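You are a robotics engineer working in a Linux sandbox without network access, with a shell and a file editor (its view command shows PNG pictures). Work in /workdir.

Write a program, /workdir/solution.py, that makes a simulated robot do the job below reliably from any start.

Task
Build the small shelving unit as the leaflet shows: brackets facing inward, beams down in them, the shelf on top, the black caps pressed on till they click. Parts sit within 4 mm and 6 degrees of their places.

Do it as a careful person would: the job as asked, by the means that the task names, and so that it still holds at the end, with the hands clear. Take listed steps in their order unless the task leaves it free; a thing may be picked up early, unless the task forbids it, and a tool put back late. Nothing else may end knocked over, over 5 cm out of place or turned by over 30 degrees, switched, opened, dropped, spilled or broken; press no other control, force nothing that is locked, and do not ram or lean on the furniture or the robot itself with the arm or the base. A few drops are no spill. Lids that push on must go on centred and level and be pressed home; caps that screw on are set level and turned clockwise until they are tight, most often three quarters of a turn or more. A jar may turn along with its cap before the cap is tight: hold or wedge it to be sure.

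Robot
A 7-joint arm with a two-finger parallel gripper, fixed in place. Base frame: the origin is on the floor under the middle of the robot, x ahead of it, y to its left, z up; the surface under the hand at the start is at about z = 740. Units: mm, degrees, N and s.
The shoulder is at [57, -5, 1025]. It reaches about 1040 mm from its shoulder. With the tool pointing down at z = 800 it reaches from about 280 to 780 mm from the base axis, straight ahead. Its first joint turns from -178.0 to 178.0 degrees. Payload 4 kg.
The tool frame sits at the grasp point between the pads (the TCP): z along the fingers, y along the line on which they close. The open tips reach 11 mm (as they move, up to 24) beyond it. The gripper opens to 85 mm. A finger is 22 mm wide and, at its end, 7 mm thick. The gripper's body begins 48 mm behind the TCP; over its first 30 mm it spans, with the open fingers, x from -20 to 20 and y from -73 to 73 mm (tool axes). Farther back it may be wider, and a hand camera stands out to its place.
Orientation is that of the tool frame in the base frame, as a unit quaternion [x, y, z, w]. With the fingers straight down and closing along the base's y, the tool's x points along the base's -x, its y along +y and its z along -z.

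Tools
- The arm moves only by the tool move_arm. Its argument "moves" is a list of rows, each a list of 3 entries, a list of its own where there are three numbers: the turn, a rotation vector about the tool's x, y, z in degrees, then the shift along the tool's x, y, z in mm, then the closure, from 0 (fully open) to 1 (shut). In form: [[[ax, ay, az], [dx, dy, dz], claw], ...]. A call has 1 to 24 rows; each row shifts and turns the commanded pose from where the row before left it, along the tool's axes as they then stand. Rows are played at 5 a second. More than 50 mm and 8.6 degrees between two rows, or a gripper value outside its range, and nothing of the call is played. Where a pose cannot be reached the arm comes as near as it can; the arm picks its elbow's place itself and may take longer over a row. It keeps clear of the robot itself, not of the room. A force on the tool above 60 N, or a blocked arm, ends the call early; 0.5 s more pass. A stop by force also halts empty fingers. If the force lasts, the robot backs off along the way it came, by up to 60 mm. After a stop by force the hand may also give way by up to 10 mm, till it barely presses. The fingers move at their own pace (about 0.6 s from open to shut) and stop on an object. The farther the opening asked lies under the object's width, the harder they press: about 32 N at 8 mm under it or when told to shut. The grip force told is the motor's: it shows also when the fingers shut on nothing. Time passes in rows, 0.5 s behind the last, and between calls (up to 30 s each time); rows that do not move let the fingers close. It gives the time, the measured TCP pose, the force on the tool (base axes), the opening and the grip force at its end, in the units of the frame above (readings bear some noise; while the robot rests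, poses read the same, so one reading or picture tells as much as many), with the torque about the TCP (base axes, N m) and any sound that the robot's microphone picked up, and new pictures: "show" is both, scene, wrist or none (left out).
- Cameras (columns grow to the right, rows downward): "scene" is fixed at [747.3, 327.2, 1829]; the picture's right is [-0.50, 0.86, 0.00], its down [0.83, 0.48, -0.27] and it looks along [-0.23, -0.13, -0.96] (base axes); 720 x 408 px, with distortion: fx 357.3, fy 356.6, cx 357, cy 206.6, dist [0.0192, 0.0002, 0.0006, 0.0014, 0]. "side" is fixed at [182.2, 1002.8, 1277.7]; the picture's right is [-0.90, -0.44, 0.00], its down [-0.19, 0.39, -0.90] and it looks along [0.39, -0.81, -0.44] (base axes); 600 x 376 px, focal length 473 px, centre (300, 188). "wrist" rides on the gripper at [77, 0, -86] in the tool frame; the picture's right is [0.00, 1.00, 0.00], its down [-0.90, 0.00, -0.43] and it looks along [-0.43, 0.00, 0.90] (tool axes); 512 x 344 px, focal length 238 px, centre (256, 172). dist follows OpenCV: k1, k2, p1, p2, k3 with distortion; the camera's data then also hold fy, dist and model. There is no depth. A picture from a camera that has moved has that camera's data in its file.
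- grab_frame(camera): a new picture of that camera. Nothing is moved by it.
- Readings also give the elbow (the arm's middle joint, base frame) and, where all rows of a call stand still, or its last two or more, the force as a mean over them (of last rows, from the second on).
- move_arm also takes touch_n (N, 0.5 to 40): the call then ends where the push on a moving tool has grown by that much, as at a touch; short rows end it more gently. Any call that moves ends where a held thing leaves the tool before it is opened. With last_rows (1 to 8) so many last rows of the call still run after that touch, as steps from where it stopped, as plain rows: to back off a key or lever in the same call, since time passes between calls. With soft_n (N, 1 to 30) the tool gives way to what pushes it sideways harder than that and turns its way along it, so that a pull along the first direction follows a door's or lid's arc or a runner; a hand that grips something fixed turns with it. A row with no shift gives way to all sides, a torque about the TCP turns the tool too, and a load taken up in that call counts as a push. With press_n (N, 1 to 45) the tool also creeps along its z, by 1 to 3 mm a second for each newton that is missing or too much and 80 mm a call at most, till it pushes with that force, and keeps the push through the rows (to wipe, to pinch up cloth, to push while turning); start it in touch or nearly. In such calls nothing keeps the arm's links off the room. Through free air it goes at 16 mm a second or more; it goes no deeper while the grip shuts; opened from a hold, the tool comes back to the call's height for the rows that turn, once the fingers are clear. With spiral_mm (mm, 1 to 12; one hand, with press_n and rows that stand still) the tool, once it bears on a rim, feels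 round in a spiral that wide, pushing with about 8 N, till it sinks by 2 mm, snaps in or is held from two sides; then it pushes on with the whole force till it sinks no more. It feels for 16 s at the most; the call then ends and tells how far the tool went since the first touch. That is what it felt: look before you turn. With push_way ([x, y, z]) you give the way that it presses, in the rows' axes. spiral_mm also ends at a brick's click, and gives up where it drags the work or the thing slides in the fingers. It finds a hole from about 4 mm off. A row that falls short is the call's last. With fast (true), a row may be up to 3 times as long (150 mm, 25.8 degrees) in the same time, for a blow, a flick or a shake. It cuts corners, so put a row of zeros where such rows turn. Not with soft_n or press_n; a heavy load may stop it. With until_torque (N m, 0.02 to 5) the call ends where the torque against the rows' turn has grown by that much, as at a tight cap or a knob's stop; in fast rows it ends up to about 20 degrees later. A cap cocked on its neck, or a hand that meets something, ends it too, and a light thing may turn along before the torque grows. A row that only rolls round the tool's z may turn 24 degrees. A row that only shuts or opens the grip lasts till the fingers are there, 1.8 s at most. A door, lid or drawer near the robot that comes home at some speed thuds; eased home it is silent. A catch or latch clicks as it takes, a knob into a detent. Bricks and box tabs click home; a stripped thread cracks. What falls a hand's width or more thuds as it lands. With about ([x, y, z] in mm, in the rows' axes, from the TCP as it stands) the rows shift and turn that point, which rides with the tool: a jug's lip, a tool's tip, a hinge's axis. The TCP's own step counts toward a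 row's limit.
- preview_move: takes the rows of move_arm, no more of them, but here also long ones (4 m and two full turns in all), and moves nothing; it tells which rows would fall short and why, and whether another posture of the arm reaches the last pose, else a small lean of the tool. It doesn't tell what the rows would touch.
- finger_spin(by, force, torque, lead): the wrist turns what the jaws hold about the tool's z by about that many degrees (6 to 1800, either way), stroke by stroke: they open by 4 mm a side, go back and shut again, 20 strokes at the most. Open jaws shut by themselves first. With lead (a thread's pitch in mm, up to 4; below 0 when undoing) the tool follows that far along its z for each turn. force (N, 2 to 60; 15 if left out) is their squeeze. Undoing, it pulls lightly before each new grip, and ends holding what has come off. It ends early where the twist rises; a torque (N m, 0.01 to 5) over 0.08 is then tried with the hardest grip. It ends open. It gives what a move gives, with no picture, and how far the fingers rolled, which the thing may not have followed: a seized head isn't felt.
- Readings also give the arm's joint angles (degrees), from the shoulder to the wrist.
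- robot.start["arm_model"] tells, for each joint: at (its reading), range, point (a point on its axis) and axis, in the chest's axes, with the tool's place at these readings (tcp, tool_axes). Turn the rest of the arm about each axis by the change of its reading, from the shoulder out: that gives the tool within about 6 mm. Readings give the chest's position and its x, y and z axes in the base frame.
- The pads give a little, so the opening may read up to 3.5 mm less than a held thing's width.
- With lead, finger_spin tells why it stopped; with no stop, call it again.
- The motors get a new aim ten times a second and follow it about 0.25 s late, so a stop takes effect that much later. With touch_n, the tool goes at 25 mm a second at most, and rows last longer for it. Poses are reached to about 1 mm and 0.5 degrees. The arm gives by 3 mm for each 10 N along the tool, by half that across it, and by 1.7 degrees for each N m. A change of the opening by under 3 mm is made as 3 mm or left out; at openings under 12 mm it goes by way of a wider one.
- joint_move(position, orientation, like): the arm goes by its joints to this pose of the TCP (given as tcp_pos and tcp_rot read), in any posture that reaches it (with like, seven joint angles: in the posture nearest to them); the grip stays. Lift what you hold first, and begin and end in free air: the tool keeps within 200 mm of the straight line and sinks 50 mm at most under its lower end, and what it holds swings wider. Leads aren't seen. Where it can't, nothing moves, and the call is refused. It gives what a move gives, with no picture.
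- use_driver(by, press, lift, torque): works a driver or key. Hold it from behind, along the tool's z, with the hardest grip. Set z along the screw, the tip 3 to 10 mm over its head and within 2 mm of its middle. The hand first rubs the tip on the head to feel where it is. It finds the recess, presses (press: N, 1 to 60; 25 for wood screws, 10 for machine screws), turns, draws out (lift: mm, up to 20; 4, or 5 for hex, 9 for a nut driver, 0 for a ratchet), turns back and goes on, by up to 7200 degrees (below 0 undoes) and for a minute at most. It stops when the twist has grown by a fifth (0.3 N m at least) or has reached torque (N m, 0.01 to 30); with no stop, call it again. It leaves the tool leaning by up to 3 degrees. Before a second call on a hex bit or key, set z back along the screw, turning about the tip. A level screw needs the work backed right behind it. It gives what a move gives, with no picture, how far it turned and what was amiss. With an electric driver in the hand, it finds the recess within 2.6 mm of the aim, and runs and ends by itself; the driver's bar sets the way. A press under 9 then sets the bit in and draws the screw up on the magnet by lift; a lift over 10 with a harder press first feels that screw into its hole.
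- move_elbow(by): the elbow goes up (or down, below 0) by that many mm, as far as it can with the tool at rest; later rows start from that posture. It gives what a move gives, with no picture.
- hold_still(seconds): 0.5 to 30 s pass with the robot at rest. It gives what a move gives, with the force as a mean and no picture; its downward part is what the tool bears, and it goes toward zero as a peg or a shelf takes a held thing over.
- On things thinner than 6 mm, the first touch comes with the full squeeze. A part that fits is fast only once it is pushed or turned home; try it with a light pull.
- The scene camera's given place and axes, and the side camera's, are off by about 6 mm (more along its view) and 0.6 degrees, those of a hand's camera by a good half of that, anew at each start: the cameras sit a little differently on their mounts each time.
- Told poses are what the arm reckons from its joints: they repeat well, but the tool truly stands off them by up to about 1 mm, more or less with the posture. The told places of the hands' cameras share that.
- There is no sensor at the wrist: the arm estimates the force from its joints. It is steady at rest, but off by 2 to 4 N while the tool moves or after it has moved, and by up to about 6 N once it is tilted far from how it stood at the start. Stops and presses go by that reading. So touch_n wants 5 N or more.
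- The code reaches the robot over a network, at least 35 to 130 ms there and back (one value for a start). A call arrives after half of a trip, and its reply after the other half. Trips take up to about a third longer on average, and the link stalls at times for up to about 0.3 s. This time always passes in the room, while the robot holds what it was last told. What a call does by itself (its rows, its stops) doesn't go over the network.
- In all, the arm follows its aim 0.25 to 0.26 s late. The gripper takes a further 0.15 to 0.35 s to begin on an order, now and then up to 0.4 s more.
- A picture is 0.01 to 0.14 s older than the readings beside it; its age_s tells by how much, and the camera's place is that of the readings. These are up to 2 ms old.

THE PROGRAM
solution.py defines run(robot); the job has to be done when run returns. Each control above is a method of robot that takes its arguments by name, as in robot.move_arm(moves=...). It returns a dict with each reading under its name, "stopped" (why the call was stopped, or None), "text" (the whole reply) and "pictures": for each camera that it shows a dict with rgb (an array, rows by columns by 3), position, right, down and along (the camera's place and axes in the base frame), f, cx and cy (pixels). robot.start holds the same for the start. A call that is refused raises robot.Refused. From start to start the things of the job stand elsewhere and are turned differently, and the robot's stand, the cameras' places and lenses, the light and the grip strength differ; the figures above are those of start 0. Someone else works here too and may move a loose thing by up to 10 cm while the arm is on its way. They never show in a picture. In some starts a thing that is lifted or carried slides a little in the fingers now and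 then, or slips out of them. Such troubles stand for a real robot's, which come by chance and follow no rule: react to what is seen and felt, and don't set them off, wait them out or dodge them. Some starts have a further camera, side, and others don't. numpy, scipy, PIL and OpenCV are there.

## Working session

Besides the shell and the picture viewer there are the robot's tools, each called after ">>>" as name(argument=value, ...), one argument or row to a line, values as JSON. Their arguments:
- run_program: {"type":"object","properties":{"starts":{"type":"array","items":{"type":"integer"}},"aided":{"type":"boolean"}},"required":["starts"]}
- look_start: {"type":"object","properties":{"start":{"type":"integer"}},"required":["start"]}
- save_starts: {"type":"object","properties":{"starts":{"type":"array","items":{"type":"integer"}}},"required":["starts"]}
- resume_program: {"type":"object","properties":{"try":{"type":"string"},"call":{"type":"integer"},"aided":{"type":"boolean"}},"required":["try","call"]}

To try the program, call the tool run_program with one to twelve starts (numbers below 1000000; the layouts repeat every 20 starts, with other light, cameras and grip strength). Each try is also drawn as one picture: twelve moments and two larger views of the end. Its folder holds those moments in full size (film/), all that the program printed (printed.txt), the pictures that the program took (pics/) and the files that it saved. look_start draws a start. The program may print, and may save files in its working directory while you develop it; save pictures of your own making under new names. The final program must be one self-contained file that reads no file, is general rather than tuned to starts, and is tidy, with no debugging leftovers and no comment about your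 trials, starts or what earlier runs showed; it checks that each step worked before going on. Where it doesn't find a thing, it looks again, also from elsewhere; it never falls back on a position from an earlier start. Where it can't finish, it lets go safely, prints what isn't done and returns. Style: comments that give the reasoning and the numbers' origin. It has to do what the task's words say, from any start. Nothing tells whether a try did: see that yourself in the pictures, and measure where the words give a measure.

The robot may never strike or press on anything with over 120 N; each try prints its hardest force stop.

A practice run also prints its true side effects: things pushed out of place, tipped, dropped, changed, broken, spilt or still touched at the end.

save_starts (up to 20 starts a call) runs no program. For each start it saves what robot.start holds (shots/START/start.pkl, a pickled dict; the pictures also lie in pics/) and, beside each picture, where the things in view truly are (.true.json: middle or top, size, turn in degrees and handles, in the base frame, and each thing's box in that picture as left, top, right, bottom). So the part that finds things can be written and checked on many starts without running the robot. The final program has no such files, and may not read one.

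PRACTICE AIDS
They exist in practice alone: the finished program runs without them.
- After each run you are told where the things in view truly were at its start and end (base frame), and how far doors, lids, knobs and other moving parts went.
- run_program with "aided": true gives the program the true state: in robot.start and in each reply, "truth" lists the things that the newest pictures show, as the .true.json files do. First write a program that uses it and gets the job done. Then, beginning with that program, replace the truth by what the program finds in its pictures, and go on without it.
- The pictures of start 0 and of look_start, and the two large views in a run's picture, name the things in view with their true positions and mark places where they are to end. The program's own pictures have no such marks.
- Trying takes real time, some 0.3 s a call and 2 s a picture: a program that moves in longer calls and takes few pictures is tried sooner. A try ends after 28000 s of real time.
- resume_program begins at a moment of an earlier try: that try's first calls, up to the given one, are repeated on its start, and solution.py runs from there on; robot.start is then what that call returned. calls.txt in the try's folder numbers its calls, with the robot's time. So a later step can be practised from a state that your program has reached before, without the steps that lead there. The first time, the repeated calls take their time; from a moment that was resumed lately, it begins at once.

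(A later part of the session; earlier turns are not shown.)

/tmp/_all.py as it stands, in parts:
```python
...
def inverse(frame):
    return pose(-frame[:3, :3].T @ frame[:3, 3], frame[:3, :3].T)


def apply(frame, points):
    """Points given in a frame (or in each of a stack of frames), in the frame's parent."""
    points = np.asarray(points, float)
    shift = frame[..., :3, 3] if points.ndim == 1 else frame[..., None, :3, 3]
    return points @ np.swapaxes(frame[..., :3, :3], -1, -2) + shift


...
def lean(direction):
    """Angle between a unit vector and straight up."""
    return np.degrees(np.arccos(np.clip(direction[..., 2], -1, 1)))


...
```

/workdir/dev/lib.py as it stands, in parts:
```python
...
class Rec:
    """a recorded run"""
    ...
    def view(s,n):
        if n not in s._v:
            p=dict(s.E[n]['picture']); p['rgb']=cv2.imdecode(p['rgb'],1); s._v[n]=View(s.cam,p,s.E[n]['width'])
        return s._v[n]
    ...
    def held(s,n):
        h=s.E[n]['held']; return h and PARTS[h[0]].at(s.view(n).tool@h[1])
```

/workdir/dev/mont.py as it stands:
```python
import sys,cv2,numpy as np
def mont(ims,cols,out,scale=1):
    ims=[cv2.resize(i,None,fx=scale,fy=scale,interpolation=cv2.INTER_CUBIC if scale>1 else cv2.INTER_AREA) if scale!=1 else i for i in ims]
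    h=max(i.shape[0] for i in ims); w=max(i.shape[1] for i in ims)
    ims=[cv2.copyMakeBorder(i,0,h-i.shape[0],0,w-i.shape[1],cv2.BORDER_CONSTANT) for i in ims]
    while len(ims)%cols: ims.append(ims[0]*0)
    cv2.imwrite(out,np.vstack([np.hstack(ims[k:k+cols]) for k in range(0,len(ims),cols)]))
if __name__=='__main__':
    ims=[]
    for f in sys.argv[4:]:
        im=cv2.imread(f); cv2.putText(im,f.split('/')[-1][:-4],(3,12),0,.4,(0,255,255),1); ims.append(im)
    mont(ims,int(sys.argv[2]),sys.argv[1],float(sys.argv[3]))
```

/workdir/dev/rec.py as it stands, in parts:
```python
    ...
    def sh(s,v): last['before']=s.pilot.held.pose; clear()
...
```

```bash
cd /workdir/dev; cat > s6.py <<'EOF'
from lib import *
for name in sys.argv[1:]:
    R=Rec(name); prev=None
    for n,e in enumerate(R.E):
        if not e['held']: prev=None; continue
        v=R.view(n); h=R.held(n); sh=h.shape.corners; c=apply(h.pose,(sh.min(0)+sh.max(0))/2)
        tr=[t for t in e['truth'] if t['name'].endswith(h.name)]
        if not tr: continue
        t=min(tr,key=lambda t:np.linalg.norm(c-t['centre'])); p=apply(inverse(v.tool),np.array(t['centre']))
        if prev is None: prev=p; est=apply(inverse(v.tool),c); print('\n',n,h.name,'first',(p-est).round(1),end=' '); continue
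        d=p-prev
        if np.linalg.norm(d)>1.5: print(f'| v{n} {e["caller"][-3][:6]} d',d.round(1),'tilt',t['tilt'],'lean %.0f'%lean(-v.tool[:3,2]),end=' '); prev=p
EOF
python3 s6.py 012_start17 012_start20 011_start17
```

```text
 18 cap first [ 0.9 -0.  -0.8] | v19 set_do d [-0.3  0.1  2.8] tilt 7 lean 5 
 25 post first [-0.4 -0.3  0.8] 
 32 post first [0.2 0.5 0.5] 
 39 post first [-0.2 -0.9  0.1] | v40 fit_in d [0.5 1.2 0.7] tilt 0 lean 1 
 47 post first [-0.3 -0.4  0.2] 
 55 long beam first [-2.   0.5  0.1] 
 64 long beam first [-1.8  0.4  0.9] 
 72 short beam first [0.8 1.1 0.9] | v73 fit_in d [-0.3 -1.5  2.5] tilt 0 lean 0 | v83 fit_in d [0.1 1.  2.5] tilt 3 lean 9 
 18 post first [-0.3 -0.3  0.4] 
 31 post first [0.6 0.1 0.2] 
 40 post first [-1.1 -0.1  0.8] 
 57 post first [-1.1  0.3  1.3] 
 62 post first [0.4 0.8 0.3] 
 69 post first [-0.3 -1.   0.4] | v71 fit_in d [ 1.2  1.6 -0.4] tilt 0 lean 0 
 116 post first [ 0.1 -0.2  0.3] 
 127 long beam first [0.5 0.3 0.1] 
 132 long beam first [-0.8 -0.2  0.1] 
 137 long beam first [-0.7 -0.   0.2] | v139 handle d [ 0.7 -0.2  2.6] tilt 0 lean 0 | v140 fit_in d [-0.2  0.2  2.3] tilt 0 lean 0 
 147 long beam first [ 1.2 -0.6  0.3] | v148 fit_in d [-0.7  1.   1.2] tilt 1 lean 1 | v150 handle d [-0.   0.9  1.8] tilt 0 lean 1 
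 166 short beam first [-0.6  0.8  0.4] | v168 fit_in d [ 1.3 -1.1 -0.5] tilt 0 lean 0 
 174 short beam first [0.5 0.9 0.2] | v176 handle d [-1.3 -1.   0.3] tilt 0 lean 0 
 181 shelf first [-0.8 -0.3  0.1] 
 188 cap first [-0.8  0.4  0.6] 
 193 cap first [1.1 0.4 0.1] 
 198 cap first [ 0.5 -0.2  1.8] 
 203 cap first [ 1.5 -0.5 -0.2] 
 209 cap first [0.5 0.6 0.5] | v210 fit_in d [ 0.3 -1.   6.3] tilt 3 lean 4 
 18 cap first [-0.5 -0.1  0.4] 
 23 post first [ 0.2 -0.3  0.8] 
 38 post first [-0.2  0.5  0.7] 
 46 post first [0.1 0.6 0.6] 
 56 post first [-0.2 -0.4  0.8] | v57 fit_in d [-0.3  0.9  2.8] tilt 0 lean 0 
```

```bash
cd /workdir; ls; ls src dev runs; wc -l src/*; cat src/10_geometry* src/20_arm*
```

```text
dev
pics
runs
shots
solution.py
src
start0
v
dev:
build.py
collect.py
exp1.py
iktest.py
lib.py
lib0.py
m1.py
m2.py
m3.py
meas.py
mont.py
rec.py
rect.py
s1.py
s2.py
s3.py
s4.py
s5.py
s6.py
t1.py
t10.py
t11.py
t12.py
t13.py
t14.py
t15.py
t2.py
t3.py
t4.py
t5.py
t6.py
t7.py
t8.py
t9.py
x3.pkl
x4.pkl
x5.pkl

runs:
002_start12
003_start0
004_start1
005_start17
006_start17
008_start7
009_start110
009_start131
009_start152
009_start174
009_start196
009_start20
009_start218
009_start41
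009_start63
009_start86
010_start20
011_start17
012_start17
012_start20

src:
10_geometry.py
20_arm.py
30_sight.py
40_pilot.py
50_search.py
60_plan.py
70_lookout.py
80_work.py
  265 src/10_geometry.py
  217 src/20_arm.py
  297 src/30_sight.py
  141 src/40_pilot.py
  153 src/50_search.py
  240 src/60_plan.py
  204 src/70_lookout.py
  208 src/80_work.py
 1725 total
"""Builds the small shelving unit: posts, long beams, short beams, shelf, caps (the leaflet's order).

Every part is modelled as a few boxes.  Its pose is found by fitting the model's edges to pictures of
the wrist camera, which is first calibrated on the unit's base.  A planner picks a grip that is free of
collisions and within reach both where the part lies and where it belongs; if there is none, the part
is turned over in steps and set down in between.  Parts go in under force guard and are checked by eye
afterwards.  Whatever has moved, slid or fallen is looked for anew.

Units are mm, degrees and N.  A pose is a 4 x 4 matrix in the robot's base frame.
"""
import collections
import functools
import itertools
import math

import cv2
import numpy as np
from scipy import ndimage
from scipy.spatial.transform import Rotation

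X, Y, Z = np.eye(3)


class Trouble(Exception):
    """A step did not work out; the caller looks again and tries anew."""


# ---------------------------------------------------------------- poses

def pose(place=(0, 0, 0), axes=np.eye(3)):
    result = np.eye(4)
    result[:3, :3], result[:3, 3] = axes, place
    return result


def spin(vector):
    """Rotation matrix of a rotation vector in degrees."""
    return cv2.Rodrigues(np.radians(np.asarray(vector, float)))[0]


def spin_vector(axes):
    return Rotation.from_matrix(axes).as_rotvec(degrees=True)


def turned(vector, place=(0, 0, 0)):
    return pose(place, spin(vector))


def inverse(frame):
    return pose(-frame[:3, :3].T @ frame[:3, 3], frame[:3, :3].T)


def apply(frame, points):
    """Points given in a frame (or in each of a stack of frames), in the frame's parent."""
    points = np.asarray(points, float)
    shift = frame[..., :3, 3] if points.ndim == 1 else frame[..., None, :3, 3]
    return points @ np.swapaxes(frame[..., :3, :3], -1, -2) + shift


def shifted(frame, by):
    return pose(by) @ frame


def twist(step):
    """The small motion [shift, rotation vector] as a pose."""
    return turned(step[3:], step[:3])


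def difference(start, end):
    """The motion from one pose to another as [shift, rotation vector], in the first one's axes."""
    step = inverse(start) @ end
    return np.r_[step[:3, 3], spin_vector(step[:3, :3])]


def apart(first, second):
    """Distance and angle between two poses."""
    step = difference(first, second)
    return np.linalg.norm(step[:3]), np.linalg.norm(step[3:])


def unit(vectors):
    return vectors / np.maximum(np.linalg.norm(vectors, axis=-1, keepdims=True), 1e-9)


def lean(direction):
    """Angle between a unit vector and straight up."""
    return np.degrees(np.arccos(np.clip(direction[..., 2], -1, 1)))


def heading(direction):
    return math.degrees(math.atan2(direction[1], direction[0]))


def wrapped(angle):
    return (angle + 180) % 360 - 180


def tool_axes(yaw, tilt=0):
    """Fingers down with the camera's side toward yaw; a tilt above 0 leans the fingertips to that side."""
    return spin(yaw * Z) @ np.diag([1., -1, -1]) @ spin(tilt * Y)


# ---------------------------------------------------------------- the kit

def block(x, y, half_x, half_y, bottom, top):
    return [[x - half_x, y - half_y, bottom], [x + half_x, y + half_y, top]]


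def tube(x, y, outer, inner, bottom, top):
    """The four walls of a square tube."""
    middle, half = (outer + inner) / 2, (outer - inner) / 2
    return [wall for side in (-middle, middle) for wall in (block(x + side, y, half, outer, bottom, top),
                                                            block(x, y + side, outer, half, bottom, top))]


def corners(box):
    return np.array(list(itertools.product(*np.transpose(box))))


class Shape:
    """A union of boxes, with points every `spacing` mm along its convex edges.
    The edges are chamfered by `bevel` mm, those of thin boxes by a fifth of their thickness."""

    def __init__(self, boxes, spacing, bevel=1.2):
        self.boxes = np.array(boxes, float)
        self.corners = np.concatenate([corners(box) for box in self.boxes])
        samples, bevels = [], []
        for box, (i, j, k) in itertools.product(self.boxes, [(0, 1, 2), (1, 2, 0), (2, 0, 1)]):
            count = int((box[1, i] - box[0, i]) / spacing)
            for side_j, side_k, n in itertools.product((0, 1), (0, 1), range(count)):
                point = np.zeros(3)
                point[[i, j, k]] = np.interp(n + .5, [0, count], box[:, i]), box[side_j, j], box[side_k, k]
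                samples.append([point, np.eye(3)[i], np.eye(3)[j] * (2 * side_j - 1), np.eye(3)[k] * (2 * side_k - 1)])
                bevels.append(min(bevel, min(box[1] - box[0]) / 5))
        samples = np.array(samples)
        # Where boxes join there is no edge: around a true one, three of the four quarters are empty.
        convex = np.ones(len(samples), bool)
        for a, b in ((.1, .1), (.1, -.1), (-.1, .1)):
            probes = (samples[:, 0] + a * samples[:, 2] + b * samples[:, 3])[:, None]
            convex &= ~((probes > self.boxes[:, 0]) & (probes < self.boxes[:, 1])).all(2).any(1)
        self.points, self.tangents, self.normals = samples[convex, 0], samples[convex, 1], samples[convex, 2:]
        self.bevels = np.array(bevels)[convex]

    def skin(self):
        """Points for testing contact: those on the edges, and a grid of 10 mm over the boxes."""
        grids = [itertools.product(*(np.linspace(low, high, 2 + int((high - low) / 10)) for low, high in box.T))
                 for box in self.boxes]
        return np.r_[self.points, list(itertools.chain(*grids))]


class Solids:
    """The boxes of several things, placed in the room."""

    def __init__(self, things):
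        rows = [(thing.pose[:3, :3], apply(thing.pose, box.mean(0)), (box[1] - box[0]) / 2, thing)
                for thing in things for box in thing.shape.boxes]
        self.axes, self.middles, self.halves = (np.array([row[n] for row in rows]) for n in range(3))
        self.owners = [row[3] for row in rows]

    def _near(self, low, high):
        reach = np.einsum('nij,nj->ni', np.abs(self.axes), self.halves)
        return np.flatnonzero(((self.middles + reach > low) & (self.middles - reach < high)).all(1))

    def clearance(self, centres, radii, enough=30.):
        """Least gap between the boxes and a set of balls (or each of a stack of sets), up to `enough`."""
        gaps = np.full(centres.shape[:-1], enough)
        flat = centres.reshape(-1, 3)
        spread = np.max(radii) + enough
        for n in self._near(flat.min(0) - spread, flat.max(0) + spread):
            outside = np.abs((centres - self.middles[n]) @ self.axes[n]) - self.halves[n]
            beyond = np.maximum(outside, 0)
            distance = np.sqrt(np.einsum('...i,...i', beyond, beyond))
            gaps = np.minimum(gaps, np.where(distance > 0, distance, -1.) - radii)
        return gaps.min(-1)

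    def contacts(self, points, within):
        """The points that are in a box or within that far of one: (their numbers, ways out, depths)."""
        found = [(np.zeros(0, int), np.zeros((0, 3)), np.zeros(0))]
        for n in self._near(points.min(0) - within, points.max(0) + within):
            local = (points - self.middles[n]) @ self.axes[n]
            outside = np.abs(local) - self.halves[n]
            near = np.flatnonzero(np.sort(outside)[:, 1:].clip(0) @ [1e3, 1] < within)
            axis = outside[near].argmax(1)
            found.append((near, self.axes[n].T[axis] * np.sign(local[near, axis])[:, None], -outside[near, axis]))
        return [np.concatenate(column) for column in zip(*found)]

    def entry(self, n, origin, rays, shrink=0.):
        """Multiples of the rays at which they enter box n; infinite where they miss it."""
        start, local = (origin - self.middles[n]) @ self.axes[n], rays @ self.axes[n]
        local = np.where(np.abs(local) < 1e-9, 1e-9, local)
        half = np.sign(local) * (self.halves[n] - shrink)
        first, last = ((-half - start) / local).max(-1), ((half - start) / local).min(-1)
        return np.where((first < last) & (first > 0), first, np.inf)

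    def fall(self, points):
        """How far these points can sink together before one of them lands on a box."""
        near = self._near(points.min(0) - 1000 * Z, points.max(0))
        return min([np.inf] + [self.entry(n, points, -Z).min() for n in near])

    def hide(self, eye, points):
        """Which of the points lie behind a box.  The boxes shrink a little, so as not to hide their own edges."""
        hidden = np.zeros(len(points), bool)
        if len(points):
            for n in self._near(np.minimum(points.min(0), eye), np.maximum(points.max(0), eye)):
                hidden |= self.entry(n, eye, points - eye, shrink=.4) < 1
        return hidden


class Thing:
    """Something in the room.  Its tint is the colour class by which it is told from its surroundings."""

    def __init__(self, name, shape, at, tint=None):
        self.name, self.shape, self.pose, self.tint = name, shape, at, tint

    def at(self, other_pose):
        return Thing(self.name, self.shape, other_pose, self.tint)


# The kit's dimensions, as measured in close-ups.  The base and the board have their origin in the middle
# of the face where they meet, x pointing away from the robot and y to its left.
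TABLE_HEIGHT = 740.
BOARD_THICKNESS, PLATE_THICKNESS, SOCKET_TOP = 9., 8., 34.
SOCKET_X, SOCKET_Y = 62., 110.
POST_LENGTH, POST_WIDTH = 160., 18.
BRACKET_FLOOR = 104.  # over the post's foot
BEAM_WIDTH, BEAM_HEIGHT = 12., 22.
CAP_WIDTH, CAP_HEIGHT = 25., 16.
CORNERS = [(1, 1), (-1, 1), (1, -1), (-1, -1)]
HOLDERS = [(95., -190. - 56 * n) for n in range(4)]

SOCKET = Shape(tube(0, 0, 13.3, 10.3, PLATE_THICKNESS, SOCKET_TOP), 2, .7)
BASE = Shape([block(0, 0, 78, 126, 0, PLATE_THICKNESS)]
             + [wall + [x * SOCKET_X, y * SOCKET_Y, 0] for x, y in CORNERS for wall in SOCKET.boxes], 3, .7)
BOARD = Shape([block(0, 0, 140, 400, -BOARD_THICKNESS, 0)], 8, .7)
# What is fixed on the board, all of it black: post holders, rails for the shelf, clips for the beams.
FIXTURES = Shape([wall for x, y in HOLDERS for wall in tube(x, y, 13.6, 9.6, 0, 14)]
                 + [block(50, 270 + side * 60, 55, 6, 0, 14) for side in (-1, 1)]
                 + [block(x + side * 9.4, -275 + end * reach, 2.1, 7, 0, 6)
                    for x, reach in ((25, 60.3), (-21.6, 60.3), (-68, 31.5), (-114.4, 31.5))
                    for side in (-1, 1) for end in (-1, 1)], 4)
# The table ends 85 mm before the board and 180 mm to its left.
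TABLE = Shape([block(170, -35, 395, 615, -40, -BOARD_THICKNESS)], 200)
# Room that the hand stays out of: the wall to the right, and the leaflet, which stands behind the
# board's left half and leans back by a little over half its height.
KEEP_OUT = Shape([block(0, -740, 900, 100, -100, 900)]
                 + [block(457 + .55 * z, 290, 300, 280, z - 10, z + 20) for z in range(0, 270, 30)], 200)

# A post has its origin in its middle, z up, and its brackets (a floor and two cheeks) toward x and y.
_BRACKET = [[[9, -9, 20], [20, 9, 24]], [[9, 7.2, 24], [20, 9, 40]], [[9, -9, 24], [20, -7.2, 40]]]
POST = Shape([block(0, 0, 9, 9, -80, 80)] + _BRACKET + [np.array(box)[:, [1, 0, 2]] for box in _BRACKET], 2.5)
# Beams lie along their x and stand on a narrow face.
LONG_BEAM = Shape([block(0, 0, 100.5, 6, -11, 11)], 2.5, 1.5)
SHORT_BEAM = Shape([block(0, 0, 52.5, 6, -11, 11)], 2, 1.5)
# The shelf's origin is in the middle of its plate's underside; it has a fin on top and two lips below.
SHELF = Shape([block(0, 0, 71, 100, 0, 3), block(0, 0, 49.5, 3, 3, 31)]
              + [block(side * 70, 0, 1, 100, -5, 0) for side in (-1, 1)], 4)
# A cap is open toward its -z.
CAP = Shape([block(0, 0, 12.5, 12.5, -8, 8)], 1.5, 1.4)
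PARTS = {part.name: part for part in (
    Thing('post', POST, np.eye(4), 'slotted'), Thing('long beam', LONG_BEAM, np.eye(4), 'orange'),
    Thing('short beam', SHORT_BEAM, np.eye(4), 'blue'), Thing('shelf', SHELF, np.eye(4), 'steel'),
    Thing('cap', CAP, np.eye(4), 'black'))}


# ---------------------------------------------------------------- the hand's shape

FULL_OPENING = 85.
CAMERA_PLACE = np.array([77., 0, -86])


def tip_reach(width):
    """How far the fingertips stand beyond the TCP: they swing on 57 mm links, from 11 mm (open) to 24."""
    return 24 - 53 * (1 - math.sqrt(1 - ((width / 2 - 5) / 57) ** 2))


def hand_balls(width):
    """Balls that fill the hand at this opening, in the tool frame: (centres, radii)."""
    tip, inner = tip_reach(width), width / 2
    finger = [(x, inner + 3.5, tip - back, 3.5) for x in (-7.5, -2.5, 2.5, 7.5) for back in (3.5, 9, 16, 24, 33)]
    finger += [(x, inner + y, tip - .3, .3) for x in (-10.7, 10.7) for y in (.3, 6.7)]
    finger += [(0, inner + 8, tip - back, 6) for back in (22, 32)]
    finger += [(x, inner + y, tip - 49, 12) for x in (-7, 7) for y in (13, 23)]
    finger += [(x, (inner + 84) / 2, (tip - 127) / 2, 13) for x in (-4, 4)]
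    finger += [(0, 22, -72, 23), (0, 47, -74, 21)]
    body = [(0, 0, -72, 24), (0, 0, -100, 40), (0, 0, -130, 42)] + [(0, 0, z, 50) for z in range(-170, -340, -40)]
    cameras = [(82, 0, -97, 30), (50, 0, -115, 22), (55, -20, -175, 32), (55, 20, -175, 32)]
    balls = np.array(finger + [(x, -y, z, r) for x, y, z, r in finger] + body + cameras, float)
    return balls[:, :3], balls[:, 3]


def hand_hulls(width):
    """Point sets in the tool frame whose outlines cover the hand in the wrist camera's picture."""
    tip, inner = tip_reach(width), width / 2
    pad = corners([[-11, inner, tip - 38], [11, inner + 7.5, tip]])
    rib = corners([[-8, inner + 4, tip - 40], [8, inner + 15, tip - 12]])
    knuckle = corners([[-20, inner + 1, tip - 56], [20, inner + 18, tip - 36]])
    joint = corners([[-15, inner + 12, tip - 58], [15, inner + 34, tip - 41]])
    finger = [pad, rib, np.r_[rib[:2] * [-1, 1, 1], rib[6:], joint],
              np.r_[knuckle, corners([[-20, 6, -80], [20, 20, -70]])],
              np.r_[joint, corners([[-15, 40, -85], [15, 70, -58]])]]
    return finger + [hull * [1, -1, 1] for hull in finger] + [corners([[-20, -40, -80], [20, 40, -47]])]


# ---------------------------------------------------------------- the arm

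class Kinematics:
    """The arm as a ball shoulder, an elbow and a ball wrist.  That is true to about 2 degrees a joint,
    which is enough to tell beforehand whether a pose or a path is within reach."""

    AXES = (Z, Y, -Z, Y, -Z, Y, -Z)
    # The elbow stays clear of stretched, where forces read badly; the upper arm hardly leans back, as
    # the scene camera's pole stands behind the robot.
    OWN_LIMITS = {1: (-30, 126), 3: (8, 145)}

    def __init__(self, start):
        model = start['arm_model']
        points = np.array(model['point']) + start['chest position']
        tcp = np.array(model['tcp']) + start['chest position']
        self.shoulder = np.r_[points[0, :2], points[1, 2]]
        self.upper, self.fore, self.hand = np.linalg.norm(np.diff([*points[1::2], tcp], axis=0), axis=1)
        self.limits = np.array([self.OWN_LIMITS.get(n, limits) for n, limits in enumerate(model['range'])], float)

    def forward(self, joints):
        """The tool's pose and the Jacobian (mm and radians) at these joint angles."""
        axes, place, lines = np.eye(3), self.shoulder, []
        for axis, angle, link in zip(self.AXES, joints, (0, self.upper, 0, self.fore, 0, self.hand, 0)):
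            lines.append((place, axes @ axis))
            axes = axes @ spin(axis * angle)
            place = place + axes[:, 2] * link
        points, directions = np.swapaxes(lines, 0, 1)
        return pose(place, axes * [-1, -1, 1]), np.c_[np.cross(directions, place - points), directions].T

    def wrist(self, tools):
        return tools[..., :3, 3] - self.hand * tools[..., :3, 2] - self.shoulder

    def postures(self, tools, swivel):
        """Joint angles for a stack of tool poses, with the elbow swung by `swivel` from its highest place."""
        wrist = self.wrist(tools)
        span = np.linalg.norm(wrist, axis=1, keepdims=True)
        along = wrist / span
        side = unit(np.cross(Z, along))
        out = math.cos(math.radians(swivel)) * np.cross(along, side) + math.sin(math.radians(swivel)) * side
        cosine = np.clip((span ** 2 + self.upper ** 2 - self.fore ** 2) / (2 * span * self.upper), -1, 1)
        upper = cosine * along + np.sqrt(1 - cosine ** 2) * out
        fore = unit(wrist - self.upper * upper)
        hinge = np.cross(out, along)
        shoulder_axis = unit(np.cross(Z, upper))
        shoulder_axis *= np.sign((shoulder_axis * side).sum(1, keepdims=True))
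        wrist_axis = unit(np.cross(fore, tools[:, :3, 2]))

        def angle(first, second, about):
            return np.degrees(np.arctan2((np.cross(first, second) * about).sum(-1), (first * second).sum(-1)))

        return np.stack([angle(Y, shoulder_axis, Z), angle(Z, upper, shoulder_axis),
                         angle(shoulder_axis, hinge, -upper), angle(upper, fore, hinge),
                         angle(hinge, wrist_axis, -fore), angle(fore, tools[:, :3, 2], wrist_axis),
                         angle(wrist_axis, -tools[:, :3, 1], -tools[:, :3, 2])], axis=1)

    def margin(self, joints):
        """Degrees left to the nearest limit.  The wrist must not straighten either: it would flip there."""
        left = np.minimum(joints - self.limits[:, 0], self.limits[:, 1] - joints).min(-1)
        return np.minimum(left, joints[..., 5] - 8)

    def ease(self, tools):
        """The margin at each of these poses with the elbow at its best, less a little for swinging it."""
        return np.max([self.margin(self.postures(tools, swivel)) - abs(swivel) / 12
                       for swivel in (0, -20, 20, -40, 40)], axis=0)

    def track(self, joints, path):
        """Follows a path with the least joint motion, as the robot does: (last joint angles, least margin)."""
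        joints, least = np.array(joints, float), np.inf
        for target in path:
            for _ in range(2):
                now, jacobian = self.forward(joints)
                error = np.r_[target[:3, 3] - now[:3, 3], np.radians(spin_vector(target[:3, :3] @ now[:3, :3].T))]
                joints += np.degrees(jacobian.T @ np.linalg.solve(jacobian @ jacobian.T + 1e-4 * np.eye(6), error))
            least = min(least, self.margin(joints))
            if least < 0:
                break
        return joints, least

    def within_reach(self, tool, nearest=275., farthest=712.):
        """The pose moved level toward or away from the shoulder, till the wrist is that far from it."""
        wrist = self.wrist(tool)
        span = np.clip(np.linalg.norm(wrist), nearest, farthest)
        level = math.sqrt(max(span ** 2 - wrist[2] ** 2, 1))
        return shifted(tool, np.r_[unit(wrist[:2]) * level - wrist[:2], 0])


def line(start, end, step=45., turn=8.):
    """Poses on the straight way from start (left out) to end, at most `step` mm and `turn` degrees apart."""
    motion = difference(start, end)
    count = max(1, math.ceil(np.linalg.norm(motion[:3]) / step), math.ceil(np.linalg.norm(motion[3:]) / turn))
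    return [start @ twist(motion * n / count) for n in range(1, count + 1)]


class Arm:
    """The robot's controls in terms of poses.  Rows are relative to the commanded pose, so that is kept as `aim`."""

    def __init__(self, robot):
        self.robot, self.reading = robot, robot.start
        self.aim, self.clicks = self.pose, 0
        self.closure = float(np.clip(1 - self.width / FULL_OPENING, 0, 1))

    @property
    def pose(self):
        return pose(self.reading['tcp_pos'], Rotation.from_quat(self.reading['tcp_rot']).as_matrix())

    @property
    def joints(self):
        return np.array(self.reading['joint angles'])

    @property
    def width(self):
        return self.reading['gripper_width']

    @property
    def force(self):
        return np.array(self.reading['wrist_force'])

    def _play(self, steps, **options):
        rows = [[step[3:].tolist(), step[:3].tolist(), self.closure] for step in steps]
        self.reading = self.robot.move_arm(moves=rows, **options)
        self.clicks += any(sound in str(self.reading.get('heard')) for sound in ('snap', 'click'))
        if self.reading['stopped']:
            self.aim = self.pose
        return self.reading['stopped']

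    def follow(self, path, touch=None, pressing=False):
        """Moves through the poses and tells whether a touch of that many N ended the move.
        Any other stop is trouble, and so is falling short, unless the tool is meant to press on something."""
        path = [step for start, end in zip([self.aim] + path, path) for step in line(start, end, 49, 8.4)]
        for first in range(0, len(path), 24):
            part = path[first:first + 24]
            steps = [difference(start, end) for start, end in zip([self.aim] + part, part)]
            part, self.aim = [self.aim] + part, part[-1]
            stopped = self._play(steps, **({'touch_n': touch} if touch else {}))
            if stopped and touch and 'as much as was asked' in stopped:
                # A touch leaves the commanded pose on the path, as far along as the tool got.
                passed = [at for start, end in zip(part, part[1:]) for at in line(start, end, .25, .25)]
                self.aim = min(passed, key=lambda at, now=self.pose: abs(at - now)[:3].sum(0) @ [20, 20, 20, 1])
                return True
            if stopped:
                raise Trouble(stopped.split(';')[0])
            distance, angle = apart(self.aim, self.pose)
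            if not (pressing or touch) and (distance > 6 or angle > 3):
                self.aim = self.pose
                raise Trouble('the arm fell short')
        return False

    def move(self, *goals, step=45., **options):
        return self.follow([at for start, end in zip((self.aim,) + goals, goals) for at in line(start, end, step)],
                           **options)

    def swing(self, goal, joints):
        """Goes to a pose by the joints, which sets the posture and makes the commanded pose known exactly."""
        try:
            self.reading = self.robot.joint_move(position=goal[:3, 3].tolist(), like=joints.tolist(),
                                                 orientation=Rotation.from_matrix(goal[:3, :3]).as_quat().tolist())
        except self.robot.Refused as refusal:
            raise Trouble(f'joint move refused: {refusal}') from None
        self.aim = goal
        if self.reading['stopped'] or apart(goal, self.pose)[0] > 6:
            self.aim = self.pose
            raise Trouble('joint move stopped')

    def rest(self, rows=2):
        stopped = self._play([np.zeros(6)] * rows)
        if stopped:
            raise Trouble(stopped.split(';')[0])

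    def set_opening(self, width):
        """Lets the fingers go to this opening during the next move."""
        self.closure = float(np.clip(1 - width / FULL_OPENING, 0, 1))

    def fingers(self, width):
        """Drives the fingers to this opening (0 is the hardest grip) and waits for them."""
        self.set_opening(width)
        self.rest(3)
```

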